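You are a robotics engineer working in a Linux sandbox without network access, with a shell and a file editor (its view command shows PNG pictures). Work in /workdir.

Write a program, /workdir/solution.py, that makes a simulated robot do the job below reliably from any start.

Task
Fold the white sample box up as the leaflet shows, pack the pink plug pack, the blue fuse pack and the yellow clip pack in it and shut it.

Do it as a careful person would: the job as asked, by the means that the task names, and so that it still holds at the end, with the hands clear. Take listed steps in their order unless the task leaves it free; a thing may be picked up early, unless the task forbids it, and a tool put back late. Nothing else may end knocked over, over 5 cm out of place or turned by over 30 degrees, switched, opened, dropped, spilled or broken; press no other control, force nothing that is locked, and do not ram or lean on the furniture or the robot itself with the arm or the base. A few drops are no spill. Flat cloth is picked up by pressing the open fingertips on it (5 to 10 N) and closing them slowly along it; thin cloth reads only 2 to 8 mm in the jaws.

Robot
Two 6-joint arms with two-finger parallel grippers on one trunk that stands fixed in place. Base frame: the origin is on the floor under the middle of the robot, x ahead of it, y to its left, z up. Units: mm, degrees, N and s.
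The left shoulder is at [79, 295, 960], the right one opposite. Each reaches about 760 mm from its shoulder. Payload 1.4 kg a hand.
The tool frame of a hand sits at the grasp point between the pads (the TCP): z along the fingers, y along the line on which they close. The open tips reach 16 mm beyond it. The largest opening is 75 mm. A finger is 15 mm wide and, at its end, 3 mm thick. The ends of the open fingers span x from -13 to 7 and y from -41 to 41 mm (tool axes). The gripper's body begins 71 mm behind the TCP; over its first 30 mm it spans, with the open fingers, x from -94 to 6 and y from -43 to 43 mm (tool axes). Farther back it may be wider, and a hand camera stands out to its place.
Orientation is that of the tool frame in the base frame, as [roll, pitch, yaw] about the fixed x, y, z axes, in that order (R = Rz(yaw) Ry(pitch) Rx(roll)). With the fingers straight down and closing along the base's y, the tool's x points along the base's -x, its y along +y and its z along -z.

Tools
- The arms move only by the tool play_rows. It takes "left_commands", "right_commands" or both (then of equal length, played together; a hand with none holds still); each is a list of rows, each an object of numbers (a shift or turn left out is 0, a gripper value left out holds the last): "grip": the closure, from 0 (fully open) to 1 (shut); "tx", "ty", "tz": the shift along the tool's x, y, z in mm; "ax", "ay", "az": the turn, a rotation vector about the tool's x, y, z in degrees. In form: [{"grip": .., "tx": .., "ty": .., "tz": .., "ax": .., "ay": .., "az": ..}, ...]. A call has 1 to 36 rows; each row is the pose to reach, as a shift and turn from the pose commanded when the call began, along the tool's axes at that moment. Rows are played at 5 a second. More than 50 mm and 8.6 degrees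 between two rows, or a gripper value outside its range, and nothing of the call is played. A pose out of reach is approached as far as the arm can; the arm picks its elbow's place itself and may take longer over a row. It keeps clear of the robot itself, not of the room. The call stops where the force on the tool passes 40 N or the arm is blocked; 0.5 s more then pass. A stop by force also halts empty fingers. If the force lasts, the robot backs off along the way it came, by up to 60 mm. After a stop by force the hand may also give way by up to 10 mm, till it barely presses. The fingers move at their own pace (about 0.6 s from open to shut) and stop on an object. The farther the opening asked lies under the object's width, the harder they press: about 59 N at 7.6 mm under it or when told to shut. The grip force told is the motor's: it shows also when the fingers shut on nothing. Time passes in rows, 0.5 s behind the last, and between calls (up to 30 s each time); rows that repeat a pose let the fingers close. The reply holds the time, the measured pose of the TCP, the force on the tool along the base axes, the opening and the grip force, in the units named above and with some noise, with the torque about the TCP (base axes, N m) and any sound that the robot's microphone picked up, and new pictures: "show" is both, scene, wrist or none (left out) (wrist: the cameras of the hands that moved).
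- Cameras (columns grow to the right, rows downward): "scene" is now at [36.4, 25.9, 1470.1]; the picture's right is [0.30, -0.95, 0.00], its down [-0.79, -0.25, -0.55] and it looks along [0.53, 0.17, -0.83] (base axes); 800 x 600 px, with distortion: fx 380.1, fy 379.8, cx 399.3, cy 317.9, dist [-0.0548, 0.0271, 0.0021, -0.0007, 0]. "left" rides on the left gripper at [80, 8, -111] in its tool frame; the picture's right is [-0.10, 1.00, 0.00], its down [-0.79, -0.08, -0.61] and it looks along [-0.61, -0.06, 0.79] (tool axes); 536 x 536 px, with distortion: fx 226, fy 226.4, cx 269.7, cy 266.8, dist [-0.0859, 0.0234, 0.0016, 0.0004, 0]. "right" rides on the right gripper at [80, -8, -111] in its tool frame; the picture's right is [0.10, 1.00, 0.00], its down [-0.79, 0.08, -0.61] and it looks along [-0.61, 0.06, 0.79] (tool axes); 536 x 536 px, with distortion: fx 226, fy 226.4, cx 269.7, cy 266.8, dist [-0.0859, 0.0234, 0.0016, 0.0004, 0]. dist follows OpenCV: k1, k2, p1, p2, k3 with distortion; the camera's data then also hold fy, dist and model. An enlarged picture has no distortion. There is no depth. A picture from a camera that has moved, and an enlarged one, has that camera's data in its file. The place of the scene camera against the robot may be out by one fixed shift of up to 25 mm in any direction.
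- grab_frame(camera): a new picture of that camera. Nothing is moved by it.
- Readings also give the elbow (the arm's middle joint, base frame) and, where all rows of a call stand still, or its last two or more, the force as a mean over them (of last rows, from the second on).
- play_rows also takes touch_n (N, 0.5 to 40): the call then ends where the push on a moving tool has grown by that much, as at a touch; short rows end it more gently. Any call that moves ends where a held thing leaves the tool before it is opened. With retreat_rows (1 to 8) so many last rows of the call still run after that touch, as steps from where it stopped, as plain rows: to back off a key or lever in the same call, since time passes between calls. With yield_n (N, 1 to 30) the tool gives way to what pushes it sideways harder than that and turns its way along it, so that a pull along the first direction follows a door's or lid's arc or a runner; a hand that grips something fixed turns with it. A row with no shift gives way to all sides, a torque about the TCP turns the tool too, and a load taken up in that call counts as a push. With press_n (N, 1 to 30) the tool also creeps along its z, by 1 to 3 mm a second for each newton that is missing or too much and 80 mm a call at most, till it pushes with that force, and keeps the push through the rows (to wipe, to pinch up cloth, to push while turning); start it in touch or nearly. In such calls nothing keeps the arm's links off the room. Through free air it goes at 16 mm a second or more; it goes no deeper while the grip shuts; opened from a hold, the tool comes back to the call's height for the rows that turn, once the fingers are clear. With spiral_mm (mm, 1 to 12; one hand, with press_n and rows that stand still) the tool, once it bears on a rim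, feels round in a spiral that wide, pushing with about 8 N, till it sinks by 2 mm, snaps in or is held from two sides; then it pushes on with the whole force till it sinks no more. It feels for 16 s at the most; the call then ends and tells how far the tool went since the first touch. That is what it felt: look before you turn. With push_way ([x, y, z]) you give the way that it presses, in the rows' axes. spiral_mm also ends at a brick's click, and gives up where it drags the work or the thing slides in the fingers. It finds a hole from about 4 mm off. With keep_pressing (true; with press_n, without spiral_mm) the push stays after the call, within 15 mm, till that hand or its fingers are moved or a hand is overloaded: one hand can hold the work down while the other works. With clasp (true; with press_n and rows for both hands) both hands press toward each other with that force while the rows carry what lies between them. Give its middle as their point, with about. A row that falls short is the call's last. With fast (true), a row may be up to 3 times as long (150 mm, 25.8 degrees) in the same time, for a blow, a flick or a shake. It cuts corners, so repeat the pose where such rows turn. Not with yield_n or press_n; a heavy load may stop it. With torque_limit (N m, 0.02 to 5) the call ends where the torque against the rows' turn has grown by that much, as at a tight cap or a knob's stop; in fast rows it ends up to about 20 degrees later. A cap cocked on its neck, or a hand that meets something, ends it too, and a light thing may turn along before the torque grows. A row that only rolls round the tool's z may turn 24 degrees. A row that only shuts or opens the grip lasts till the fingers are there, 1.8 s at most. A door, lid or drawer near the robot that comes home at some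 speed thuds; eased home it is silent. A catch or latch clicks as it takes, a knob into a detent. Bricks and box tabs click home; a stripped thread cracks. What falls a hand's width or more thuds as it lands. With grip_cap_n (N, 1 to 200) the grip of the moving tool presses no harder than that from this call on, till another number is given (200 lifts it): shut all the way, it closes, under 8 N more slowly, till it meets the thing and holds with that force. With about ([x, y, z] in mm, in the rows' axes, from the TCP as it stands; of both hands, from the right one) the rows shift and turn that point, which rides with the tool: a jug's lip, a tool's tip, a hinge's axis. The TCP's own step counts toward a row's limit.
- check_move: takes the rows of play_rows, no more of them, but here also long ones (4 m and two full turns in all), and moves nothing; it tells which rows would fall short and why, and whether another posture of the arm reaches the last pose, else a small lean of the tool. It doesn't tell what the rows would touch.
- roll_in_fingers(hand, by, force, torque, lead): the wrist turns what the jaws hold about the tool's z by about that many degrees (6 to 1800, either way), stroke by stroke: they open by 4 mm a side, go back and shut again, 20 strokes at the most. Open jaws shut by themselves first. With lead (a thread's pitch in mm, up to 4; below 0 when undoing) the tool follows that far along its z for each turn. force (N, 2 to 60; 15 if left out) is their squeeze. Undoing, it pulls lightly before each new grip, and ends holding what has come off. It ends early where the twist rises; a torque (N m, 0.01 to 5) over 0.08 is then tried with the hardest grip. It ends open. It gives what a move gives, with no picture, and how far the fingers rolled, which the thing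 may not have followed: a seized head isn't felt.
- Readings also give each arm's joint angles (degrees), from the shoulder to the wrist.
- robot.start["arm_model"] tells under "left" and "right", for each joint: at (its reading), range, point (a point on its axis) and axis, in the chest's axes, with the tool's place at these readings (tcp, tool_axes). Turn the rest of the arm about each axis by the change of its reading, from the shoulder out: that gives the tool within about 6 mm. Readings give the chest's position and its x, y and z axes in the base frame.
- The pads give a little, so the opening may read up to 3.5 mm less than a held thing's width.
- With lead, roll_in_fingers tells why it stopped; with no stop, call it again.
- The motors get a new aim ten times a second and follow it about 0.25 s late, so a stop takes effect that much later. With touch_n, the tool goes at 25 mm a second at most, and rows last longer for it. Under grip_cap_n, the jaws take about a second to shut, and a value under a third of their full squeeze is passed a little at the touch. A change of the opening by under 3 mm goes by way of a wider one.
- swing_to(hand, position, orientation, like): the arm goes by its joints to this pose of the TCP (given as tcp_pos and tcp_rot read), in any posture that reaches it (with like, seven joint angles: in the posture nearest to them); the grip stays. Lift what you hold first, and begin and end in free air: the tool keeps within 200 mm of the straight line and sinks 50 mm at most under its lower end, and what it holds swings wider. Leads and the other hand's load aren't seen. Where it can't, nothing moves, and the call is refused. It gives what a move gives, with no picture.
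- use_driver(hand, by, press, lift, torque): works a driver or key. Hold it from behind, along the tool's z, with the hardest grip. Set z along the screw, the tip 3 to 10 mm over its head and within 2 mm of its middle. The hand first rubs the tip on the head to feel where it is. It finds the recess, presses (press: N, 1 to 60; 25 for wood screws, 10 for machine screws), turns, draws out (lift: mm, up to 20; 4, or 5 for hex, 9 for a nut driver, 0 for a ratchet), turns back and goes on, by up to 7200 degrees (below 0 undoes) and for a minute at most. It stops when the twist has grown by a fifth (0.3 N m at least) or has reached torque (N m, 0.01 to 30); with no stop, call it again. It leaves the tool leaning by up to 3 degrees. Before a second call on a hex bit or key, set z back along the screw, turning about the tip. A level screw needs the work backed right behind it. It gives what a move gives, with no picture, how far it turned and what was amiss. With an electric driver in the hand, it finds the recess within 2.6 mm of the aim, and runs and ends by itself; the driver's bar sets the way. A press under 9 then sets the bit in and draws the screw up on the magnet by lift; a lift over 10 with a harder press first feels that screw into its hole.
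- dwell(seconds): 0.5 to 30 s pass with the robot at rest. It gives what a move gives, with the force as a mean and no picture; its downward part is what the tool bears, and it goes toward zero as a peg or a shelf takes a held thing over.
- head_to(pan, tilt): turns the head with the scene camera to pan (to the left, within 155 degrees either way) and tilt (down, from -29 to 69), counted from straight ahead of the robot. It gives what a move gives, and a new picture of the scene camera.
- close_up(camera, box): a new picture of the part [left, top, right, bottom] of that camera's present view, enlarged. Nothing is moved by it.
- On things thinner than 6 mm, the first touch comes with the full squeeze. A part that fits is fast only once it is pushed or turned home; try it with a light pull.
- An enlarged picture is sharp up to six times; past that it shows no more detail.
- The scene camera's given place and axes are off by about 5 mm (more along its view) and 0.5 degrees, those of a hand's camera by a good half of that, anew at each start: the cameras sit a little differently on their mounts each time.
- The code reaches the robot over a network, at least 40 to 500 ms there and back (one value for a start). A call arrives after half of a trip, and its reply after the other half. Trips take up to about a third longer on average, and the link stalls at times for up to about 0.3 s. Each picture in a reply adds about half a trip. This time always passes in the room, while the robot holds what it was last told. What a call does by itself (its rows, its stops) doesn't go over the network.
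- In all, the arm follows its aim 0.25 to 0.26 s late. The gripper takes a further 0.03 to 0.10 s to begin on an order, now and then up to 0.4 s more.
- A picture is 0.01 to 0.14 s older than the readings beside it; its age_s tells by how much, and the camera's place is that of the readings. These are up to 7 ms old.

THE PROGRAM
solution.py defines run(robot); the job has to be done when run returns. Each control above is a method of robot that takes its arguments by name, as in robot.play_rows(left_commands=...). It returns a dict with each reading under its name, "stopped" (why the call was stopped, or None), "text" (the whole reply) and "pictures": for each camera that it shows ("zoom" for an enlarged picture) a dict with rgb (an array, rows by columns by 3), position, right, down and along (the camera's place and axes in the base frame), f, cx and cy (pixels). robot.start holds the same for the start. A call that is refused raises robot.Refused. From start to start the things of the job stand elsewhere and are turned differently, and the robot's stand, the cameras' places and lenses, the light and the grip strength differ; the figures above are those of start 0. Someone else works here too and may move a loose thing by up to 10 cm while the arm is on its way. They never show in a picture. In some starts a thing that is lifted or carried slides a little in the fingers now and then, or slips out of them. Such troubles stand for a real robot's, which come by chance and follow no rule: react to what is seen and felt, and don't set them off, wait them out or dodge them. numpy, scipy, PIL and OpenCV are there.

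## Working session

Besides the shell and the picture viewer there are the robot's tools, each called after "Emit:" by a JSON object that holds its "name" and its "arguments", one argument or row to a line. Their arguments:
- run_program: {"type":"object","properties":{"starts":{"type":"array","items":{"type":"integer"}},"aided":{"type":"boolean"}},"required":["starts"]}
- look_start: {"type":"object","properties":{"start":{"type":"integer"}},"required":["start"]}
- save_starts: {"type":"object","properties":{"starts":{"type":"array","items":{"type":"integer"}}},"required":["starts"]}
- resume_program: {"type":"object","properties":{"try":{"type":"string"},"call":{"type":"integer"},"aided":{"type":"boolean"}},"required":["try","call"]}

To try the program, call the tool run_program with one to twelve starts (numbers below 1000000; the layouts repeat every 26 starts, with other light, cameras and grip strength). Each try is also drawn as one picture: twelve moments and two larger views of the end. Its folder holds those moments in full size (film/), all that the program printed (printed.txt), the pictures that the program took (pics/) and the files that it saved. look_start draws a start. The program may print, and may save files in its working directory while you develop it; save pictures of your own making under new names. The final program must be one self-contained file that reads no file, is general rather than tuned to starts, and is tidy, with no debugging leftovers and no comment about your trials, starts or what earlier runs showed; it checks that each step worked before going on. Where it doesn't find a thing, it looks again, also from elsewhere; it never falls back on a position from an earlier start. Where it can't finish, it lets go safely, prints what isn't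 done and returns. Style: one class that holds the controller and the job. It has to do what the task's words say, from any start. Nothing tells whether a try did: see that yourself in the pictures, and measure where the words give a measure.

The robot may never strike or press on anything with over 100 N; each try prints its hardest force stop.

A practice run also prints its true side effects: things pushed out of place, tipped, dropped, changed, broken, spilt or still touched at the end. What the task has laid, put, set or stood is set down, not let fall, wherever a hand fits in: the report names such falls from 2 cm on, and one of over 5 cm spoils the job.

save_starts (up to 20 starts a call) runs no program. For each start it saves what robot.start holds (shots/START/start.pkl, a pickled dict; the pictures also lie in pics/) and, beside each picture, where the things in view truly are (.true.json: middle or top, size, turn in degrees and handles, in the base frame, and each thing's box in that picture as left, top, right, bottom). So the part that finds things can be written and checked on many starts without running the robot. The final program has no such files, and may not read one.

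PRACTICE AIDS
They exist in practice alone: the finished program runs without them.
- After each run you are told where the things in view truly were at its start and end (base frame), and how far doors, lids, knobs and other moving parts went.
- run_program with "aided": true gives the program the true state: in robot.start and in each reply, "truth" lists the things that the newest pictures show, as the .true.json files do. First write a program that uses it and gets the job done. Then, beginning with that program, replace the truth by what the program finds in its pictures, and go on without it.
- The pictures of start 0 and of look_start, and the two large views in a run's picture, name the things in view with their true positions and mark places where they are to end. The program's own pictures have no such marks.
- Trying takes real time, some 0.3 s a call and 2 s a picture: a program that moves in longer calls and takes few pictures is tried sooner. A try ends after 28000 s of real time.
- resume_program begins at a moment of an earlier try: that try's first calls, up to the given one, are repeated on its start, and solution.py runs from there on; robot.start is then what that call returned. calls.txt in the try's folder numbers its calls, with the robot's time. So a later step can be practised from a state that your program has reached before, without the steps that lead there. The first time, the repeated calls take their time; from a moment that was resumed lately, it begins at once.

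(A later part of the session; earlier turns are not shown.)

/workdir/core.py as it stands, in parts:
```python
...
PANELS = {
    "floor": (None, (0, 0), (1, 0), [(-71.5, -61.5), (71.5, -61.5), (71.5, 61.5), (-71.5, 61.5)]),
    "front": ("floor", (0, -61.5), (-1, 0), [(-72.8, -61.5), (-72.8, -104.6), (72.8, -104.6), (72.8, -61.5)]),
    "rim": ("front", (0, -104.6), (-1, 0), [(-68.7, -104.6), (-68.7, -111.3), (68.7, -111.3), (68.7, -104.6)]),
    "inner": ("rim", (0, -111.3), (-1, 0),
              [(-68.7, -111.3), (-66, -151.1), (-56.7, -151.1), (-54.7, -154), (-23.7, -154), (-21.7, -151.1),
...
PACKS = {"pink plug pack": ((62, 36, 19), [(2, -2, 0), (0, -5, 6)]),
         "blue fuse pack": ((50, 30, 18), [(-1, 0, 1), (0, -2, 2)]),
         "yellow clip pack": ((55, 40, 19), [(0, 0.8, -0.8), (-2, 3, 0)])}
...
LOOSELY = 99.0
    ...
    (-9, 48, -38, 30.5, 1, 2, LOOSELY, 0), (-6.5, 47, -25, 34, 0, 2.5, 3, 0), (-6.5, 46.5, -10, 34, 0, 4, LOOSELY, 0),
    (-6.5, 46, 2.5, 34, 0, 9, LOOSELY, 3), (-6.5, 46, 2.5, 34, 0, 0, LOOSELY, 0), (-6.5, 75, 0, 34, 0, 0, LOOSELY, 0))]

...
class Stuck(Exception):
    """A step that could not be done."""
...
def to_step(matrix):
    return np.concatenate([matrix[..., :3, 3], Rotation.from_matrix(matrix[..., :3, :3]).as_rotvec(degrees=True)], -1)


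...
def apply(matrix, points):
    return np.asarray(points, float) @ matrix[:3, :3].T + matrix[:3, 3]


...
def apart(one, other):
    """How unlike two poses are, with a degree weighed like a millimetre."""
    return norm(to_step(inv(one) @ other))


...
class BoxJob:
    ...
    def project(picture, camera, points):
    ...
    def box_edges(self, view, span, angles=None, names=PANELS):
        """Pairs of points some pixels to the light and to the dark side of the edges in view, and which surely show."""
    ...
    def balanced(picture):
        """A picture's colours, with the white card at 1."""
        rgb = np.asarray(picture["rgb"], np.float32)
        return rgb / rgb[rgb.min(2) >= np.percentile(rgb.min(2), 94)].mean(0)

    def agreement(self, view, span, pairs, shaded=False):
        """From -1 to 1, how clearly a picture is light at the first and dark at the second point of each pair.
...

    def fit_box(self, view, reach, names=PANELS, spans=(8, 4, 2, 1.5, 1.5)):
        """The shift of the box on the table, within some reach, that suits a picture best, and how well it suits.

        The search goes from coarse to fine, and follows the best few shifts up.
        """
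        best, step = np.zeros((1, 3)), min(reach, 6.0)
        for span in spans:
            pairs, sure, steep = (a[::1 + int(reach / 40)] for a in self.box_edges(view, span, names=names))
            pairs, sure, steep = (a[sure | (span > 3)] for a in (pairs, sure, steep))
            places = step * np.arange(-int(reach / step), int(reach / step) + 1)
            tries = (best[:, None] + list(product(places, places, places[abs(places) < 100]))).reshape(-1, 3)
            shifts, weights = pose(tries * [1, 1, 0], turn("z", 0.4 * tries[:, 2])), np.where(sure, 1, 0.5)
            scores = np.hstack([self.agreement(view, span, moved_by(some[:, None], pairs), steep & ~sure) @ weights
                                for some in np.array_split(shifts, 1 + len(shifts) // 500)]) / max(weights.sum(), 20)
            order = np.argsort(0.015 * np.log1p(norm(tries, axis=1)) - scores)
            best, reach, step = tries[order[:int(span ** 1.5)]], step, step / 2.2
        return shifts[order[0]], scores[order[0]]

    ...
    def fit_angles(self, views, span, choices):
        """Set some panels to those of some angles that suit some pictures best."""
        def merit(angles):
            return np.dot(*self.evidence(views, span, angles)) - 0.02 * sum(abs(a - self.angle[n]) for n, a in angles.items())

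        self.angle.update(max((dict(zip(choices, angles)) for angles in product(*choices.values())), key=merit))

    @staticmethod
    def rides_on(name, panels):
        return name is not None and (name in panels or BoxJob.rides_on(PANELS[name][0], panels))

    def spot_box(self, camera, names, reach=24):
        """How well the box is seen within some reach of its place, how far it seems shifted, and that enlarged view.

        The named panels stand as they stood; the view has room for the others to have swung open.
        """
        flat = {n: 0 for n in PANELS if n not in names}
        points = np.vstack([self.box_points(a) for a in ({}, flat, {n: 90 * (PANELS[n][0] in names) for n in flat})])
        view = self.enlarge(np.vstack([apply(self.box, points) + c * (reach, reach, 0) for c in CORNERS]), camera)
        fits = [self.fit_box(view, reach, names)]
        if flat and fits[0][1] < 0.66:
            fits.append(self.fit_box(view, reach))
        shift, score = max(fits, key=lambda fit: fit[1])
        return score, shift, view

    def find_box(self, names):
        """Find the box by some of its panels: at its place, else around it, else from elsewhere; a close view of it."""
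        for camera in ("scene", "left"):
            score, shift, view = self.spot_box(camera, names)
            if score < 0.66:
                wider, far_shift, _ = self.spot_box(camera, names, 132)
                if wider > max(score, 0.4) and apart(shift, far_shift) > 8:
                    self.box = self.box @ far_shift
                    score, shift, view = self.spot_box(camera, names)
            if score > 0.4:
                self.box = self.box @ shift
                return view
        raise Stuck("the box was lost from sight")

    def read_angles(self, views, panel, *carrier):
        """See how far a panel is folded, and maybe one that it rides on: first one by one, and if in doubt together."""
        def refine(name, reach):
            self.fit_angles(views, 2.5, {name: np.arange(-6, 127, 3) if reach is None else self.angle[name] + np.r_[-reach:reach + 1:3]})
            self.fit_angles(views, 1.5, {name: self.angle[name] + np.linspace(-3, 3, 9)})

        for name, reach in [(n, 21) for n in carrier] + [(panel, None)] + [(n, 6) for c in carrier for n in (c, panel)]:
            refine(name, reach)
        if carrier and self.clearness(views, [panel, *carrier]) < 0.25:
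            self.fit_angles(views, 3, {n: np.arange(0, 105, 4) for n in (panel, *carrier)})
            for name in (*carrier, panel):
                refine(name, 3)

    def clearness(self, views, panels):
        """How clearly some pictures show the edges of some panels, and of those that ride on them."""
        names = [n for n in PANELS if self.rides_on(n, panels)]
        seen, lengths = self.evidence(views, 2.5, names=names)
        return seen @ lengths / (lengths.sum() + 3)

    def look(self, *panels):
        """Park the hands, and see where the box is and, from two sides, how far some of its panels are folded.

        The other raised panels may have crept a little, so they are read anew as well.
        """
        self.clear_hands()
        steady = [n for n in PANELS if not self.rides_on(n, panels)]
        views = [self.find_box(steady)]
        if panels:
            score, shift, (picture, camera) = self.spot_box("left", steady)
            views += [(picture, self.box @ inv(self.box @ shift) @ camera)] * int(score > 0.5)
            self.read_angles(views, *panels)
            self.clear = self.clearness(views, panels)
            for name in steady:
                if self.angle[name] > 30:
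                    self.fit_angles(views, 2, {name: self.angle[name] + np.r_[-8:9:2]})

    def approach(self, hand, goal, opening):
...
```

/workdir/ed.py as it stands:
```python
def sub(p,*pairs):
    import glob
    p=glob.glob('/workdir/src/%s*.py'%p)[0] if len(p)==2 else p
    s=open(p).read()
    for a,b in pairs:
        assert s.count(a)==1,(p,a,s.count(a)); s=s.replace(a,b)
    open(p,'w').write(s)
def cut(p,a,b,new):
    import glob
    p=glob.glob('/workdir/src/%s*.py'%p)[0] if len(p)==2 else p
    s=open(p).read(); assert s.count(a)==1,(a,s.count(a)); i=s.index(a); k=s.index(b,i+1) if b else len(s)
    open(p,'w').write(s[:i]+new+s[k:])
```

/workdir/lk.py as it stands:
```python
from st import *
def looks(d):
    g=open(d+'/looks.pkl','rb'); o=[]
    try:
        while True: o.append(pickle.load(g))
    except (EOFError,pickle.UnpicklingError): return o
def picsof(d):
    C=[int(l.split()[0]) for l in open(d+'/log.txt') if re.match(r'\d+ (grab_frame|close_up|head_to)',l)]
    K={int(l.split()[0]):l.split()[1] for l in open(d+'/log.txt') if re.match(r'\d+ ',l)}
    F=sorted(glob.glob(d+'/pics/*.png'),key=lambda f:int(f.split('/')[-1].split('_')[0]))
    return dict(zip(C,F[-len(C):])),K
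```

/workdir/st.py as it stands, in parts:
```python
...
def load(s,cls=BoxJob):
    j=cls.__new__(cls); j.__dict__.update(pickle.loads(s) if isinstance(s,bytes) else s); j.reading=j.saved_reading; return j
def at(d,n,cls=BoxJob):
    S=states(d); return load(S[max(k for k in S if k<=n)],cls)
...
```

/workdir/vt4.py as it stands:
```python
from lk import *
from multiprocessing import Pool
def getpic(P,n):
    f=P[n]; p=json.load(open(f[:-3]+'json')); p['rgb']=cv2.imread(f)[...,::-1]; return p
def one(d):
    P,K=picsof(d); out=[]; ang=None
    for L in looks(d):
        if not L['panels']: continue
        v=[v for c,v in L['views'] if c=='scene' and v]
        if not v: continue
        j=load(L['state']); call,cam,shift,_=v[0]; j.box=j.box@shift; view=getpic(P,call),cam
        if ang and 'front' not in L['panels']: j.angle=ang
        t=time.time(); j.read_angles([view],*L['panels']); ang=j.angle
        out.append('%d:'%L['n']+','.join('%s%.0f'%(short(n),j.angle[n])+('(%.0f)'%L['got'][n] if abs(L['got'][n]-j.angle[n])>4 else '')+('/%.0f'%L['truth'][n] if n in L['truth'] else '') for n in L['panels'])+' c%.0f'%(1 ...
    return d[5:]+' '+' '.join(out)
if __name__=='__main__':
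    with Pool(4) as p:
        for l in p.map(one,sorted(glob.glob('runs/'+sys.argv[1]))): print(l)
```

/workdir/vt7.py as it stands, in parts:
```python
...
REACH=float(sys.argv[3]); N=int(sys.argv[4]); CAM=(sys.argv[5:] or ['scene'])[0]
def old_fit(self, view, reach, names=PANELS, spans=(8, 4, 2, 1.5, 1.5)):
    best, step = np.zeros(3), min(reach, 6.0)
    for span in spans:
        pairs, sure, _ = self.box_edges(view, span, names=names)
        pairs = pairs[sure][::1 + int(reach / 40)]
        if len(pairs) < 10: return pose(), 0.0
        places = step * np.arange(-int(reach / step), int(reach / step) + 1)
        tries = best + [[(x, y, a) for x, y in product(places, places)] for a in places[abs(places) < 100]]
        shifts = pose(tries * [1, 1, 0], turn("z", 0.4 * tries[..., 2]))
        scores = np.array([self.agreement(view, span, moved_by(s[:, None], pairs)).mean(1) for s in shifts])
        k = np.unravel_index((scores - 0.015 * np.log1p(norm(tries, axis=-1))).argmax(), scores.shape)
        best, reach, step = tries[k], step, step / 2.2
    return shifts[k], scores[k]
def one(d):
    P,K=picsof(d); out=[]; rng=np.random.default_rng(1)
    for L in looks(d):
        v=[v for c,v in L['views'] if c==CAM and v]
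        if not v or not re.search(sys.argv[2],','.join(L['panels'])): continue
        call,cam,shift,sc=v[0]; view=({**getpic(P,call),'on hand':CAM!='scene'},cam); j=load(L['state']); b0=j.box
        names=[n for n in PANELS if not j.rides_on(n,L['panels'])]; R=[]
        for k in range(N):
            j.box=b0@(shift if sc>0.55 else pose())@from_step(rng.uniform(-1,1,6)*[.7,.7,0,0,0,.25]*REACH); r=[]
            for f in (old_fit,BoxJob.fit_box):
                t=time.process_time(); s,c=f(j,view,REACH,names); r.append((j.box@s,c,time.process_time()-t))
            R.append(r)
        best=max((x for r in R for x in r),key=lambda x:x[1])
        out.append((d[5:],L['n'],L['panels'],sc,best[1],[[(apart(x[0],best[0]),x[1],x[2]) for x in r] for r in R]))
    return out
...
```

View /tmp/a.png

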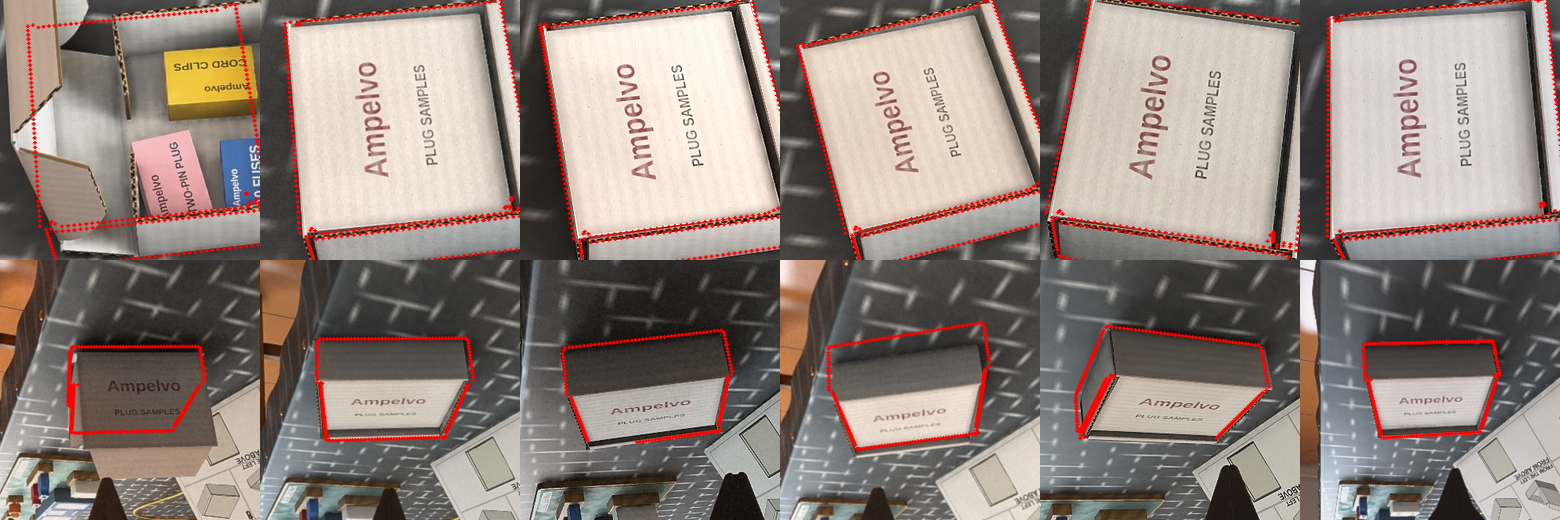

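```bash
cd /workdir; for s in 27 28 29 33 37; do echo == $s; awk '/follow right \[-40.5/{f=1} f' runs/075_start$s/log.txt | grep '^#' | awk '/follow left/{exit} {print}' | tail -9 | sed 's/^# //; s/\[ */[/g; s/  */ /g; s/\. / /g; s/\.\]/]/g; s/NW=[0-9]* //; s/FW=[0-9]* //; s/back=/b/; s/lid=/l/; s/flap=/f/' | paste - - -; done; ls runs/075_start27
```

```text
== 27
712 r [9.5 -44.8 62.1] F [-1 1 0] w30 b87 l79 f93 	714 r [9.6 -47.4 60.3] F [-4 -0 1] w34 b86 l82 f92 	716 r [8.9 -46.2 59.1] F [1 -0 2] w34 b86 l83 f92 
718 r [8.5 -45.2 57.9] F [-2 -2 2] w34 b86 l84 f91 	720 r [8 -43.5 57 ] F [-1 -0 1] w34 b86 l84 f91 	722 r [6.2 -43.6 54.7] F [-1 -3 4] w34 b86 l87 f90 
724 r [1 -42.6 43 ] F [-1 -2 9] w34 b87 l96 f83 	726 r [4.8 -43.2 44.8] F [0 -1 -0] w34 b87 l96 f84 	728 r [7.5 -38.3 77 ] F [2 1 0] w34 b87 l96 f84 
== 28
752 r [13.6 -43.6 60.2] F [-4 -0 -1] w31 b86 l81 f92 	754 r [14.4 -47.8 55.4] F [3 1 -1] w34 b86 l85 f91 	756 r [10.5 -45.2 54.9] F [2 -0 -0] w34 b86 l86 f91 
758 r [9.6 -44.4 54.7] F [3 -2 1] w34 b86 l86 f91 	760 r [8.3 -43.6 55 ] F [3 -0 0] w34 b86 l86 f91 	762 r [1.2 -38.2 50.5] F [-1 -1 1] w34 b87 l90 f89 
764 r [0.5 -38.5 44.9] F [-1 -1 7] w34 b87 l95 f85 	766 r [3.2 -40.6 47.1] F [2 0 1] w34 b87 l95 f85 	768 r [6.4 -39.6 73.6] F [-4 -2 -0] w34 b87 l95 f85 
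== 29
846 r [8.6 -43.5 62.8] F [-1 1 0] w30 b86 l81 f92 	848 r [9.3 -50.9 56.8] F [1 1 -0] w34 b86 l86 f91 	850 r [8.8 -49.1 56.9] F [1 0 2] w34 b86 l86 f91 
852 r [8.5 -48.5 56.5] F [0 -1 1] w34 b86 l86 f91 	854 r [6.1 -44.1 55.2] F [1 -2 0] w34 b86 l87 f90 	856 r [-0.3 -42.8 47.6] F [-0 -1 1] w34 b87 l93 f87 
858 r [-2.1 -41.6 43.4] F [-2 -2 8] w34 b87 l96 f83 	860 r [2.8 -42.6 47.3] F [-1 -0 0] w34 b87 l96 f83 	862 r [5.7 -38.4 76.5] F [3 1 1] w34 b87 l96 f83 
== 33
898 r [11.1 -40.9 58.4] F [-2 -0 1] w30 b86 l82 f92 	900 r [11.6 -43.8 54.1] F [-1 -0 1] w34 b86 l85 f91 	902 r [11.3 -43.4 54.6] F [2 1 2] w34 b86 l85 f91 
904 r [11 -43 54.1] F [2 -0 1] w34 b86 l85 f91 	906 r [10.5 -42.5 54 ] F [-0 -1 3] w34 b86 l85 f91 	908 r [5.2 -40.8 49.1] F [0 -2 2] w34 b87 l90 f89 
910 r [5.3 -39.9 43.9] F [-0 -2 8] w34 b87 l95 f85 	912 r [9.6 -40.1 49.4] F [-3 -2 -0] w34 b87 l95 f85 	914 r [7.3 -38.9 76.3] F [2 2 -0] w34 b87 l95 f85 
== 37
663 r [10.7 -45.8 64.1] F [-0 -0 1] w30 b88 l78 f94 	665 r [10.3 -52.1 53.4] F [-3 -0 1] w34 b87 l87 f90 	667 r [9.5 -51.4 53.6] F [1 0 0] w34 b86 l87 f90 
669 r [5.1 -48.8 52.9] F [0 -1 0] w34 b86 l88 f90 	671 r [1 -46.7 52.4] F [-3 -3 0] w34 b86 l88 f90 	673 r [2 -45.3 47.3] F [-4 -5 2] w34 b87 l93 f87 
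675 r [1.4 -44.7 45.2] F [-1 -3 8] w34 b87 l96 f83 	677 r [4 -43.4 47.4] F [3 3 -0] w34 b87 l96 f83 	679 r [4.1 -38.3 74.4] F [2 2 -1] w34 b87 l96 f83 
calls.txt
film
film.png
log.txt
looks.pkl
pics
printed.txt
solution.py
states.pkl
```

```bash
cd /workdir; cat > /tmp/e.py <<'EOF'
from ed import *
sub('00',('''    (-6.5, 46, 2.5, 34, 0, 9, LOOSELY, 3), (-6.5, 46, 2.5, 34, 0, 0, LOOSELY, 0),''','''    (-6.5, 46, -2.5, 34, 0, 9, LOOSELY, 3), (-6.5, 46, -2.5, 34, 0, 0, LOOSELY, 0),'''),
('SLOTS = ','MOST_BEND = {"front": 91, "rim": 92, "back": 91, "lid": 98, "near side": 92, "far side": 92}\nSLOTS = '))
sub('25',('''        self.angle.update(max((dict(zip(choices, angles)) for angles in product(*choices.values())), key=merit))
''','''        possible = [np.unique(np.minimum(angles, MOST_BEND.get(name, 180))) for name, angles in choices.items()]
        self.angle.update(max((dict(zip(choices, angles)) for angles in product(*possible)), key=merit))
'''),
('def fit_box(self, view, reach, names=PANELS, spans','def fit_box(self, view, reach, angles=None, names=PANELS, spans'),
('self.box_edges(view, span, names=names))','self.box_edges(view, span, angles, names))'),
('''        fits = [self.fit_box(view, reach, names)]
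        if flat and fits[0][1] < 0.66:
            fits.append(self.fit_box(view, reach))
''','''        fits = [self.fit_box(view, reach, None, names)]
        if flat and fits[0][1] < 0.66:
            fits += [self.fit_box(view, reach), self.fit_box(view, reach, flat, names)]
'''))
sub('vt7.py',('def old_fit(self, view, reach, names','def old_fit(self, view, reach, angles, names'),('f(j,view,REACH,names)','f(j,view,REACH,None,names)'))
EOF
PYTHONPATH=$PYTHONPATH:. python3 /tmp/e.py; cat > /tmp/v.py <<'EOF'
from lk import *
from vt4 import getpic
for d in sorted(glob.glob('runs/07[45]_*')):
    P,K=picsof(d)
    for L in looks(d):
        v=[v for c,v in L['views'] if c=='scene' and v]
        if len(v)<2 or max(x[3] for x in v)>0.55: continue
        call,cam,shift,sc=v[1]; j=load(L['state']); view=({**getpic(P,call),'on hand':False},cam)
        names=[n for n in PANELS if not j.rides_on(n,L['panels'])]; flat={n:0 for n in PANELS if n not in names}; t=time.process_time()
        print(d[5:],L['n'],L['panels'][:1],sc,*['%.2f %s'%(c,to_step(s)[[0,1,5]].round()) for s,c in (j.fit_box(view,132,None,names),j.fit_box(view,132),j.fit_box(view,132,flat,names))],'%.0fs'%(time.process_time()-t))
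EOF
export OMP_NUM_THREADS=1 OPENBLAS_NUM_THREADS=1; PYTHONPATH=$PYTHONPATH:. python3 /tmp/v.py
```

```text
074_start0 762 ('lid',) 0.0 0.25 [  1. -92.  -1.] 0.26 [63. -9. -5.] 0.32 [  -1. -109.   -6.] 2s
074_start1 606 ('rim',) 0.52 0.52 [2. 1. 1.] 0.46 [2. 1. 1.] 0.43 [2. 1. 1.] 4s
074_start1 707 ('rim',) 0.49 0.47 [ 8. -1.  3.] 0.41 [ 5. -0.  2.] 0.43 [ 8. -1.  3.] 4s
074_start1 816 ('flap',) 0.0 0.68 [0. 1. 0.] 0.61 [ 0.  1. -0.] 0.68 [0. 1. 0.] 4s
074_start1 853 () 0.43 0.51 [40. 15. 11.] 0.51 [40. 15. 11.] 0.51 [40. 15. 11.] 5s
074_start1 877 () 0.14 0.49 [20. 19.  6.] 0.49 [20. 19.  6.] 0.49 [20. 19.  6.] 5s
074_start1 958 () 0.26 0.45 [1. 1. 0.] 0.45 [1. 1. 0.] 0.45 [1. 1. 0.] 5s
074_start1 966 () 0.25 0.24 [ 1. -8.  0.] 0.24 [ 1. -8.  0.] 0.24 [ 1. -8.  0.] 4s
074_start1 1000 ('lid',) 0.0 0.26 [13.  4. 10.] 0.39 [10.  4.  8.] 0.26 [13.  4. 10.] 3s
074_start10 422 ('rim',) 0.53 0.53 [ 1. -1.  1.] 0.46 [0. 1. 0.] 0.43 [ 1. -0.  1.] 4s
074_start10 758 ('lid',) 0.0 0.25 [-28. -62.  -3.] 0.23 [-9. -3. -2.] 0.21 [-28. -63.  -4.] 2s
074_start12 735 () 0.42 0.42 [-0.  1.  0.] 0.42 [-0.  1.  0.] 0.42 [-0.  1.  0.] 5s
074_start2 693 () 0.13 0.41 [-1.  0.  0.] 0.41 [-1.  0.  0.] 0.41 [-1.  0.  0.] 4s
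074_start3 423 ('rim',) 0.51 0.51 [ 9. -7.  2.] 0.40 [ 6. -7.  2.] 0.49 [ 6. -7.  2.] 4s
074_start3 528 ('rim',) 0.52 0.52 [ 8. -8.  3.] 0.44 [ 8. -8.  3.] 0.44 [ 9. -8.  4.] 4s
074_start3 747 () 0.17 0.22 [-55. -52.  12.] 0.22 [-55. -52.  12.] 0.22 [-55. -52.  12.] 5s
074_start3 764 () 0.5 0.50 [16. 25.  1.] 0.50 [16. 25.  1.] 0.50 [16. 25.  1.] 5s
074_start3 785 () 0.48 0.48 [-0.  1. -0.] 0.48 [-0.  1. -0.] 0.48 [-0.  1. -0.] 5s
074_start3 802 () 0.52 0.52 [4. 0. 1.] 0.52 [4. 0. 1.] 0.52 [4. 0. 1.] 4s
074_start3 820 () 0.48 0.48 [ 0.  0. -0.] 0.48 [ 0.  0. -0.] 0.48 [ 0.  0. -0.] 5s
074_start3 826 () 0.49 0.49 [ 0.  0. -0.] 0.49 [ 0.  0. -0.] 0.49 [ 0.  0. -0.] 4s
074_start3 847 ('lid',) 0.1 0.10 [-108.  -95.  -42.] 0.09 [-107.  -94.  -42.] 0.10 [-108.  -95.  -42.] 3s
074_start4 736 ('lid',) 0.0 0.53 [-2.  2. -1.] 0.35 [-1.  1. -1.] 0.54 [-1.  3. -1.] 2s
074_start7 680 () 0.0 0.45 [-1.  0.  0.] 0.45 [-1.  0.  0.] 0.45 [-1.  0.  0.] 3s
074_start7 798 () 0.54 0.55 [ 0. -0.  0.] 0.55 [ 0. -0.  0.] 0.55 [ 0. -0.  0.] 4s
074_start9 467 ('rim',) 0.55 0.55 [ 1. -1. -0.] 0.45 [ 1. -1. -0.] 0.44 [ 2. -1. -0.] 4s
074_start9 534 ('rim',) 0.51 0.51 [-3. -3. -4.] 0.43 [-4. -3. -4.] 0.38 [ 0. -2. -2.] 4s
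075_start26 458 ('rim',) 0.47 0.47 [-2.  1.  0.] 0.45 [-2.  1.  0.] 0.38 [-2.  1.  0.] 4s
075_start26 464 () 0.4 0.50 [-4.  0. -1.] 0.50 [-4.  0. -1.] 0.50 [-4.  0. -1.] 4s
075_start26 468 ('rim',) 0.54 0.54 [-0.  0. -0.] 0.50 [-0.  0. -0.] 0.47 [-0.  0. -0.] 4s
075_start26 803 ('lid',) 0.0 0.56 [ 0.  1. -0.] 0.55 [-0.  2.  0.] 0.55 [ 0.  1. -0.] 3s
075_start28 650 () 0.0 0.57 [-0.  0.  1.] 0.57 [-0.  0.  1.] 0.57 [-0.  0.  1.] 5s
075_start30 448 ('rim',) 0.54 0.54 [-1.  2.  1.] 0.48 [-1.  2.  1.] 0.42 [-1.  2.  1.] 5s
075_start30 541 ('rim',) 0.53 0.53 [-0.  0.  1.] 0.45 [-1.  1.  1.] 0.44 [-1.  0.  1.] 6s
075_start30 640 ('rim',) 0.54 0.54 [-1.  3.  1.] 0.48 [-1.  3.  1.] 0.37 [8. 1. 3.] 6s
075_start31 611 ('lid',) 0.0 0.62 [ 3. -1.  0.] 0.30 [ 3. -1.  1.] 0.62 [ 3. -1.  0.] 3s
075_start32 390 ('rim',) 0.5 0.50 [2. 4. 2.] 0.47 [2. 4. 2.] 0.39 [2. 4. 2.] 4s
075_start32 398 () 0.52 0.52 [ 2. -2. -0.] 0.52 [ 2. -2. -0.] 0.52 [ 2. -2. -0.] 5s
075_start32 768 ('lid',) 0.0 0.61 [ 1. -1.  0.] 0.32 [ 2. -1. -0.] 0.62 [ 1. -1.  0.] 3s
075_start34 286 () 0.55 0.55 [-1.  1. -0.] 0.55 [-1.  1. -0.] 0.55 [-1.  1. -0.] 6s
075_start34 406 ('rim',) 0.54 0.54 [0. 2. 0.] 0.50 [0. 2. 0.] 0.44 [-0.  2.  0.] 5s
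075_start34 706 ('flap',) 0.48 0.59 [-1.  1.  0.] 0.48 [-1.  1. -0.] 0.59 [-1.  1.  0.] 5s
075_start34 723 () 0.0 0.55 [-1.  1.  0.] 0.55 [-1.  1.  0.] 0.55 [-1.  1.  0.] 5s
075_start34 745 () 0.0 0.56 [0. 1. 0.] 0.56 [0. 1. 0.] 0.56 [0. 1. 0.] 5s
075_start34 762 () 0.0 0.55 [0. 1. 0.] 0.55 [0. 1. 0.] 0.55 [0. 1. 0.] 5s
075_start34 783 () 0.0 0.55 [0. 1. 0.] 0.55 [0. 1. 0.] 0.55 [0. 1. 0.] 5s
075_start34 862 ('lid',) 0.0 0.38 [ 1.  1. -0.] 0.32 [-0.  1.  0.] 0.38 [ 1.  1. -0.] 4s
075_start38 754 ('lid',) 0.31 0.59 [ -2. -55.  -1.] 0.44 [ -1. -55.  -1.] 0.54 [ -1. -54.  -1.] 3s
```

```bash
cd /workdir; cat > /tmp/v.py <<'EOF'
from lk import *
from vt4 import getpic
ims=[]
for d,n in (('runs/075_start34',862),('runs/074_start7',680),('runs/075_start26',458)):
    P,K=picsof(d); L=[L for L in looks(d) if L['n']==n][0]
    v=[v for c,v in L['views'] if c=='scene' and v]; call,cam,shift,sc=v[0]; j=load(L['state']); view=({**getpic(P,call),'on hand':False},cam)
    names=[n for n in PANELS if not j.rides_on(n,L['panels'])]
    s,c=j.fit_box(view,24,None,names); j.box=j.box@s
    pairs,sure,steep=j.box_edges(view,1.5,None,names); a=j.agreement(view,1.5,pairs); b=j.agreement(view,1.5,pairs,steep)
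    print(d,n,c,[(k.sum(),a[k].mean().round(2),b[k].mean().round(2)) for k in (sure&steep,sure&~steep,~sure)])
    im=np.ascontiguousarray(view[0]['rgb'][...,::-1]); U=j.project(*view,apply(j.box,pairs.mean(1)))
    for u,x,k in zip(U,a,sure):
        if k: cv2.circle(im,(int(u[0]*16),int(u[1]*16)),18,(0,255,0) if x>.3 else (0,0,255),-1,cv2.LINE_AA,4)
    u=U.mean(0).astype(int); r=200; ims.append(cv2.resize(cv2.copyMakeBorder(im,r,r,r,r,0)[u[1]:u[1]+2*r,u[0]:u[0]+2*r],None,fx=1.3,fy=1.3))
cv2.imwrite('/tmp/a.png',np.hstack(ims))
EOF
PYTHONPATH=$PYTHONPATH:. python3 /tmp/v.py
```

```text
runs/075_start34 862 0.5491837437225727 [(np.int64(172), np.float64(0.56), np.float64(0.62)), (np.int64(35), np.float64(0.48), np.float64(0.48)), (np.int64(93), np.float64(0.34), np.float64(0.43))]
runs/074_start7 680 0.43764792465937635 [(np.int64(98), np.float64(0.61), np.float64(0.73)), (np.int64(135), np.float64(0.31), np.float64(0.31)), (np.int64(98), np.float64(0.1), np.float64(0.19))]
runs/075_start26 458 0.43521326695655915 [(np.int64(115), np.float64(0.19), np.float64(0.25)), (np.int64(225), np.float64(0.56), np.float64(0.56)), (np.int64(40), np.float64(0.04), np.float64(0.17))]
```

View /tmp/a.png

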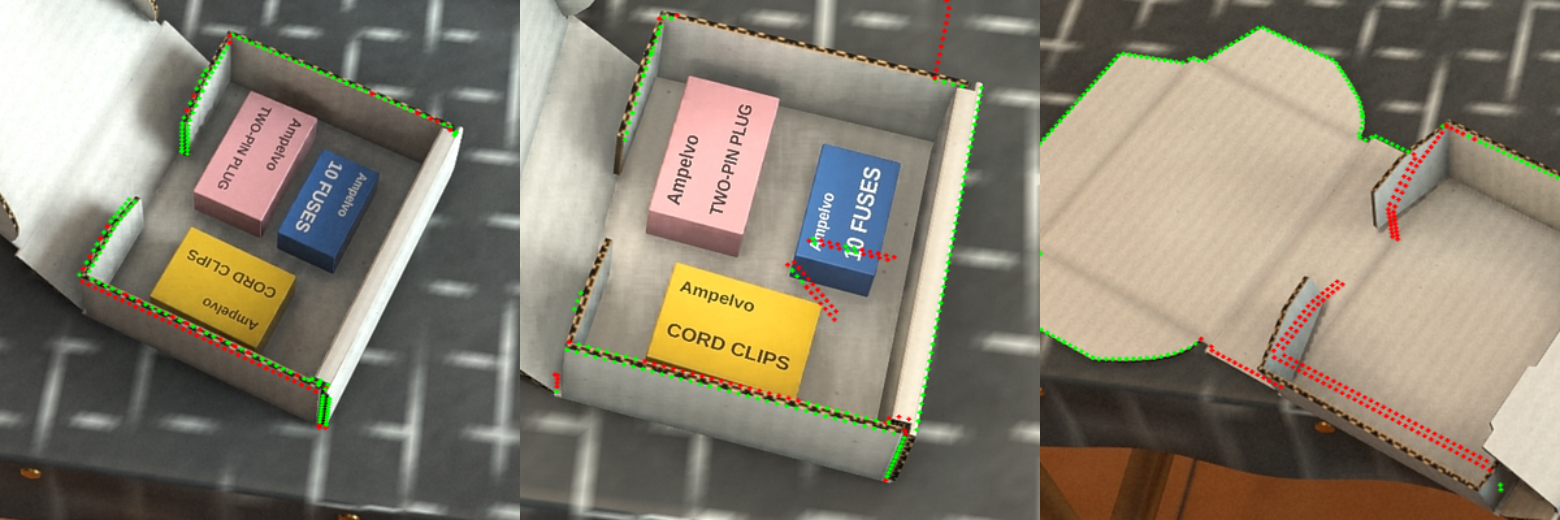

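```bash
cd /workdir; cat > /tmp/e.py <<'EOF'
from ed import *
cut('25','    def find_box','    def read_angles','''    def find_box(self, names):
        """Find the box by some of its panels: at its place, else around it, else from elsewhere; a close view of it."""
        def spot_at(place):
            self.box = place
            score, shift, view = self.spot_box(camera, names)
            return score, place @ shift, view

        last = self.box
        for camera in ("scene", "left"):
            finds = [spot_at(last)]
            if finds[0][0] < 0.66:
                elsewhere = last @ self.spot_box(camera, names, 132)[1]
                if apart(finds[0][1], elsewhere) > 8:
                    finds.append(spot_at(elsewhere))
            best, self.box, close_view = max(finds, key=lambda find: find[0])
            if best > 0.36:
                return close_view
        self.box = last
        raise Stuck("the box was lost from sight")

''')
sub('25',('''            self.read_angles(views, *panels)
            self.clear = self.clearness(views, panels)
            for name in steady:
                if self.angle[name] > 30:
                    self.fit_angles(views, 2, {name: self.angle[name] + np.r_[-8:9:2]})
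''','''            self.read_angles(views, *panels)
            self.clear = self.clearness(views, panels)
            for name in steady:
                if self.angle[name] > 30:
                    self.fit_angles(views, 2, {name: self.angle[name] + np.r_[-20 if "side" in name else -8:9:2]})
'''))
EOF
PYTHONPATH=$PYTHONPATH:. python3 /tmp/e.py; cat src/60*; grep -n '^#' runs/075_start31/log.txt | awk -F: '{print $2}' | awk '/pack/{f=1} f' | grep 'pack\|carry\|ASTRAY' | sed 's/array//g; s/  */ /g' | cut -c1-90 | paste - -
```

```text
    # ---------------------------------------------------------------- the packs

    def patches(self, picture, mixes):
        """The outlines of the patches of a colour in a picture, drawn more and less strictly."""
        strength = (cv2.GaussianBlur(self.balanced(picture), (0, 0), 1.0) @ np.transpose(mixes)).min(2)
        for least in (0.11, 0.18, 0.28):
            mask = cv2.morphologyEx((strength > least).astype(np.uint8), cv2.MORPH_CLOSE, np.ones((3, 3)))
            mask = cv2.morphologyEx(mask, cv2.MORPH_OPEN, np.ones((5, 5)))
            yield from (cv2.convexHull(o)[:, 0] for o in cv2.findContours(mask, cv2.RETR_LIST, cv2.CHAIN_APPROX_SIMPLE)[0])

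    def fit_pack(self, view, outline, size):
        """By how much a pack of some size misses an outline at best, and its place then.

        The lower part of the pack may be hidden by a wall of the box.
        """
        picture, camera = view
        ways = turn("z", np.arange(0, 360, 10))[:, :2, 0].T
        ray = camera[:3, :3] @ [*((outline.min(0) + outline.max(0)) / 2 - (picture["cx"], picture["cy"])), picture["f"]]
        middle = camera[:3, 3] + ray * (size[2] / 2 - camera[2, 3]) / ray[2]
        height = size[2] / 2 + CARD * (outside(PANELS["floor"][3], apply(inv(self.box), middle)) < 0)
        scale = (middle - camera[:3, 3]) @ camera[:3, 2] / picture["f"]
        if not 600 < cv2.contourArea(outline) * scale * abs(scale) < 5000:
            return np.inf, None

        def misfit(guess):
            x, y, yaw, hidden = guess
            corners = np.maximum(CORNERS * size / 2, (-99, -99, min(abs(hidden), size[2]) - size[2] / 2))
            pixels = self.project(picture, camera, corners @ turn("z", yaw).T + (x, y, height))
            return np.r_[((pixels @ ways).max(0) - (outline @ ways).max(0)) * scale, 0.3 * hidden]

        fit = min((least_squares(misfit, [*middle[:2], yaw, 2], max_nfev=25) for yaw in (10, 70, 130)), key=lambda f: f.cost)
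        return np.sqrt((fit.fun ** 2).mean()), pose([*fit.x[:2], height], turn("z", fit.x[2]))

    def spot_pack(self, view, name, within=np.inf, most_miss=2.4):
        """Find a pack in a view, lying flat or on edge within some way of its last place; False if it isn't there."""
        (length, width, depth), mixes = PACKS[name]
        last, fits = self.packs.get(name, [pose()])[0], []
        for outline in self.patches(view[0], mixes):
            for doubt, size in ((0, (length, width, depth)), (0.7, (length, depth, width))):
                miss, place = self.fit_pack(view, outline, np.array(size))
                doubt += miss < np.inf and 0.02 * max(-place[1, 3] - CROWDED_BEYOND - 15, 0)
                if miss + doubt < most_miss and norm((place - last)[:2, 3]) < within:
                    around = pose(rotation=turn("z", 180 * (place[:3, 0] @ last[:3, 0] < 0)))
                    fits.append((miss + doubt, place @ around, np.array(size)))
        if fits:
            self.packs[name] = min(fits, key=lambda f: f[0])[1:]
        return bool(fits)

    def find_packs(self, names):
        """Look for some packs where they were last or before the box, then all around it, then from elsewhere."""
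        around = [(x, y, 0) for x in (-230, 230) for y in (-450, 260)]
        likely = np.vstack([apply(self.packs[n][0], CORNERS * (50, 50, 10)) if n in self.packs else
                            [(x, y, 0) for x in (-200, 200) for y in (-380, -120)] for n in names])
        for most_miss in (2.4, 4.5):
            for points, camera in ((likely, "scene"), (around, "scene"), (likely, "left"), (around, "left")):
                view = self.enlarge(points, camera)
                names = [n for n in names if not self.spot_pack(view, n, most_miss=most_miss)]
                if not names:
                    return
        if set(names) - self.set_down:
            raise Stuck("the %s was not found" % names[0])

    def stowed(self, name):
        place, size = self.packs[name]
        return outside(STOWAGE, apply(inv(self.box) @ place, CORNERS * size / 2)).max() < 0

    def grasp_room(self, hand, name, tools, width):
        """How much room a hand has around a pack, at some poses and over them."""
        bulk = self.bulk(hand, tools, width + 12)
        others = self.pack_gap(bulk[0], [n for n in PACKS if n != name]) - bulk[1]
        _, y, z = np.moveaxis(apply(self.box, bulk[0]), -1, 0)
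        crowd = np.max([y + CROWDED_BEYOND, z - CROWD_HEIGHT, 48 - norm(bulk[0][..., :2] - tools[:, None, :2, 3], axis=-1)], 0)
        return np.min([self.hand_room(hand, tools, width), self.hand_room(hand, pose([0, 0, 55]) @ tools, width),
                       (crowd - bulk[1]).min(-1) + 4, 2 * others.min(-1) + 4, 2 * self.card_gap(bulk, self.raised())], 0)

    def plan_carry(self, name, start, goals):
        """The best way to bring a pack from a place to one of some others: its merit, hand, grasp, width and goal."""
        size = self.packs[name][1]
        spin, lean, tilt = (a.ravel() for a in np.meshgrid((0, 180, 90, 270), range(-24, 43, 6), (0, -7, 7)))
        rotations, widths = turn("z", spin) @ turn("x", tilt) @ turn("y", -lean) @ DOWN, np.where(spin % 180, size[0], size[1])
        lowest = (rotations[:, 2] @ [(7, -6), (0, 0), (7, 7)]).min(1)
        grasps = placed(np.outer(4 - size[2] / 2 - lowest + 0.4 * abs(tilt), (0, 0, 1)), rotations, (-2, 0, TIP - 7))
        costs = 0.08 * abs(lean) + 0.5 * abs(tilt) + 0.3 * (widths - size[1])
        plans, goals = [], np.concatenate([goals, goals @ pose(rotation=turn("z", 180))])
        for hand in HANDS:
            picks = self.grasp_room(hand, name, start @ grasps, size[1])
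            picks[spin % 180 > 0] = self.grasp_room(hand, name, start @ grasps[spin % 180 > 0], size[0])
            for k in np.argsort(costs - np.minimum(picks, 14)):
                if not plans or min(picks[k], 14) - costs[k] > plans[-1][0]:
                    merits = np.minimum(self.grasp_room(hand, name, goals @ grasps[k], widths[k]), min(picks[k], 14)) - costs[k]
                    if not plans or merits.max() > plans[-1][0]:
                        plans.append((merits.max(), hand, grasps[k], widths[k], goals[merits.argmax()]))
        return plans[-1]

    def berth(self, name, mirror):
        x, y, yaw = BERTHS[name]
        return pose([x * mirror[0], y * mirror[1], CARD + self.packs[name][1][2] / 2], turn("z", yaw))[None]

    def stowing_trouble(self, mirror):
        """How hard it would be to bring the packs to their berths, mirrored so."""
        packs, trouble = dict(self.packs), 0
        for name in PACKS:
            merit, *_, goal = self.plan_carry(name, inv(self.box) @ packs[name][0], self.berth(name, mirror))
            self.packs[name], trouble = (self.box @ goal, packs[name][1]), trouble + np.exp(-merit / 6)
        self.packs = packs
        return trouble

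    def plan_stow(self, name, mirror):
        """The way to carry a pack to its berth or, if no hand can, to a free spot before the box."""
        (place, size), berth = self.packs[name], self.berth(name, mirror)
        start, others = inv(self.box) @ place, [n for n in PACKS if n != name]
        plans = [self.plan_carry(name, start, berth)]
        for x, y, yaw in product((-70, 0, 70), (-125, -160), range(0, 180, 30)) if plans[0][0] < -7 else ():
            spot = pose([x, y, size[2] / 2], turn("z", yaw))
            if outside(self.ground, apply(self.box, spot[:3, 3])) < -15 and self.pack_gap(spot[:3, 3], others) > 42:
                merit, *plan = self.plan_carry(name, start, spot[None])
                plans.append((min(merit, self.plan_carry(name, spot, berth)[0]) - 3, *plan))
        return max(plans, key=lambda p: p[0])[1:]

    def take_pack(self, name, hand, grasp, width):
        """Look at a pack from close by, and grip it."""
        def tool(back):
            return inv(self.box) @ self.packs[name][0] @ grasp @ pose([0, 0, -back])

        size = self.packs[name][1]
        self.travel(hand, tool(55), FULL_OPENING, 4)
        if not (self.spot_pack(self.hand_view(hand), name, 14) or self.setbacks) or any(size != self.packs[name][1]):
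            raise Astray("the %s is not where it was" % name)
        inside = outside(PANELS["floor"][3], tool(0)[:3, 3]) < 0
        self.push(hand, [tool(55), tool(24)], 15.0, min(width + (11 if inside else 18), FULL_OPENING))
        self.settle(hand, 1.5)
        self.set_down.discard(name)
        self.push(hand, [tool(0)], 8.0)
        self.push(hand, [], opening=0, rest=5, grip_cap_n=25)
        if not -6 < self.reading[hand + "_gripper_width"] - width < 4:
            raise Astray("the %s was missed" % name)

    @staticmethod
    def lifted(places):
        """Places of a pack as it is carried: low over the table, and just over the box's walls."""
        heights = np.interp(outside(PANELS["floor"][3], places[..., :3, 3]), (55, 85), (56, 28))
        return pose(np.multiply.outer(heights, (0, 0, 1))) @ places

    def convey(self, hand, grasp, start, goal):
        """Carry a pack from one place to above another, turning it the way that the wrist allows."""
        shares, yaw = np.linspace(0, 1, 13), to_step(inv(start) @ goal)[5]
        middles = start[:3, 3] + np.outer(shares, (goal - start)[:3, 3])
        ways = [self.lifted(pose(middles, turn("z", shares * a) @ start[:3, :3])) @ grasp
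                for a in (yaw, yaw - np.copysign(360, yaw))]
        self.push(hand, max(ways, key=lambda w: self.reach_room(hand, w).min()), 20.0)

    def put_down(self, hand, grasp, width, goal):
        """Lower a pack till it bears, and let go of it."""
        for place in (self.lifted(goal), pose([0, 0, 24]) @ goal):
            self.push(hand, [place @ grasp], 12.0)
            self.settle(hand, 2)
        self.push(hand, [pose([0, 0, 6]) @ goal @ grasp, self.pushing(hand, goal @ grasp, [0, 0, -2])], 7.0)
        if self.reading[hand + "_gripper_width"] < width - 8:
            raise Astray("a pack has slipped out of the hand")
        tool = inv(self.box) @ self.where(hand)
        self.push(hand, [tool], rest=1)
        self.push(hand, [tool] * 4 + [pose([0, 0, 55]) @ tool], 14.0, min(width + 9, FULL_OPENING))

    def carry(self, name, hand, grasp, width, goal):
        """Bring a pack to a goal; if the box isn't where it was by then, bring it back."""
        self.take_pack(name, hand, grasp, width)
        start = inv(self.box) @ self.packs[name][0]
        try:
            self.convey(hand, grasp, start, goal)
            shift, score = self.fit_box(self.hand_view(hand), 6, spans=(4, 3, 2, 1.5))
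            if score < 0.35 and not self.setbacks:
                self.convey(hand, grasp, goal, start)
                goal = start
            elif score > 0.5 and apart(goal, shift @ goal) > 4:
                self.box = self.box @ shift
            self.put_down(hand, grasp, width, goal)
        except (Astray, self.robot.Refused):
            if self.reading[hand + "_gripper_width"] > self.opening[hand] + 8:
                self.move(hand, [pose([0, 0, 4 - self.tip(hand)[2]]) @ inv(self.box) @ self.where(hand)], 8.0)
            raise
        self.packs[name] = self.box @ goal, self.packs[name][1]
        self.set_down.add(name)

    def stow(self, name, mirror):
        def done():
            self.find_packs([n for n in PACKS if n == name or not self.stowed(n)])
            return name in self.set_down and self.stowed(name)

        self.repeat(lambda: self.carry(name, *self.plan_stow(name, mirror)), [], done, 6, None)
        if not self.stowed(name):
            raise Stuck("the %s could not be packed" % name)

    def pack_box(self):
        self.make_room("lid")
        self.find_packs(list(PACKS))
        mirror = min(product((1, -1), repeat=2), key=self.stowing_trouble)
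        for name in PACKS:
            self.stow(name, mirror)

# 5 pack pink (([ -92.3, -222.9, 58.1]), ([62, 36, 19]))	# 5 pack blue (([ -29.8, -317.4, -12.9]), ([50, 30, 18]))
# 5 pack yell (([ 17.8, -255.8, 60. ]), ([55, 40, 19]))	# 417 pack pink False
# 417 pack blue (([ -16.7, -314.4, -17.7]), ([50, 30, 18]))	# 417 pack yell (([ 35.1, -255.9, 56.7]), ([55, 40, 19]))
# 418 pack pink False	# 419 pack pink (([ -68.4, -200.2, 54.9]), ([62, 36, 19]))
# 420 pack pink False	# 420 pack blue (([ -16.8, -314.4, -18. ]), ([50, 30, 18]))
# 420 pack yell (([ 35. , -256. , 56.6]), ([55, 40, 19]))	# 421 pack pink False
# 422 pack pink (([ -68.3, -199.1, 54.5]), ([62, 36, 19]))	# carry pink plug pack left 36 lean 7 [-25. 23. 0.]
# 424 pack pink 14 False	# 424 ASTRAY Astray the pink plug pack is not where it was
# 427 pack pink False	# 427 pack blue (([ -16.7, -314.4, -17.8]), ([50, 30, 18]))
# 427 pack yell (([ 35.2, -256. , 56.6]), ([55, 40, 19]))	# 428 pack pink False
# 429 pack pink (([ -68.3, -203.6, 55.3]), ([62, 36, 19]))	# carry pink plug pack left 36 lean 7 [-25. 23. 0.]
# 431 pack pink 14 False	# 451 pack pink False
# 451 pack blue (([ -0.2, -314.1, -15.8]), ([50, 30, 18]))	# 451 pack yell (([ 49.7, -254.6, 56.6]), ([55, 40, 19]))
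# 452 pack pink False	# 453 pack pink False
# 454 pack pink (([-240.4, -343.2, 73.5]), ([62, 36, 19]))	# carry pink plug pack left 36 lean 18 [-25. 23. 180.]
# 456 pack pink 14 False	# 462 ASTRAY Astray the pink plug pack was missed
# 465 pack pink False	# 465 pack blue (([ -0.2, -314.1, -15.5]), ([50, 30, 18]))
# 465 pack yell (([ 49.8, -254.6, 57.1]), ([55, 40, 19]))	# 466 pack pink False
# 467 pack pink False	# 468 pack pink (([-33.1, 19.2, 24.9]), ([62, 36, 19]))
# carry pink plug pack left 36 lean 14 [-25. 23. 0.]	# 470 pack pink 14 False
# 473 ASTRAY Astray the pink plug pack was missed	# 477 pack pink False
# 477 pack blue (([ -0.2, -314.1, -15.6]), ([50, 30, 18]))	# 477 pack yell (([ 49.4, -254.2, 57.9]), ([55, 40, 19]))
# 478 pack pink False	# 479 pack pink False
# 480 pack pink False	# 481 pack pink (([-32.1, 28.7, 16.9]), ([62, 36, 19]))
# carry pink plug pack left 36 lean 42 [-25. 23. 0.]	# 483 pack pink 14 False
# 497 pack pink (([-29.8, 22.5, -0. ]), ([62, 36, 19]))	# 497 pack blue (([ 5.2, -313.7, -14.5]), ([50, 30, 18]))
# 497 pack yell (([ 54.3, -253.2, 59.4]), ([55, 40, 19]))	# 498 pack blue (([ 5.1, -313.5, -15.4]), ([50, 30, 18]))
# 498 pack yell (([ 54.2, -253.1, 58.8]), ([55, 40, 19]))	# carry blue fuse pack right 30 lean 31 [-26. -23. 0.]
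# 500 pack blue 14 (([ 7.3, -316.9, -13.5]), ([50, 30, 18]))	# 513 pack blue (([-30.9, -25.5, 0.3]), ([50, 30, 18]))
# 513 pack yell (([ 53.3, -252.5, 58.5]), ([55, 40, 19]))	# 514 pack yell (([ 53.3, -252.7, 57.7]), ([55, 40, 19]))
# carry yellow clip pack left 55 lean 30 [36. 3. 90.]	# 516 pack yell 14 (([ 57.8, -256.5, 57.7]), ([55, 40, 19]))
# 536 pack yell (([ 49.9, -250. , 57.3]), ([55, 40, 19]))	# carry yellow clip pack left 55 lean 30 [36. 3. 90.]
# 538 pack yell 14 (([ 54.7, -253.8, 57.9]), ([55, 40, 19]))	# 556 pack yell (([28.1, 5.4, 92.1]), ([55, 40, 19]))
```

```bash
cd /workdir; cat > /tmp/v.py <<'EOF'
from lk import *
from vt4 import getpic
ims=[]; d='runs/075_start31'; P,K=picsof(d); j=at(d,417)
for n in (417,424,451,454):
    p=getpic(P,n); im=np.ascontiguousarray(p['rgb'][...,::-1]); s=(cv2.GaussianBlur(j.balanced(p),(0,0),1.0)@np.transpose(PACKS['pink plug pack'][1])).min(2)
    g=cv2.applyColorMap(np.uint8(np.clip(s/0.4,0,1)*255),cv2.COLORMAP_JET); k=330/im.shape[0]
    ims.append(cv2.resize(np.vstack([im,g]),(int(im.shape[1]*k),660),interpolation=cv2.INTER_AREA))
cv2.imwrite('/tmp/a.png',np.hstack(ims))
EOF
PYTHONPATH=$PYTHONPATH:. python3 /tmp/v.py
```

```text
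(no output)
```

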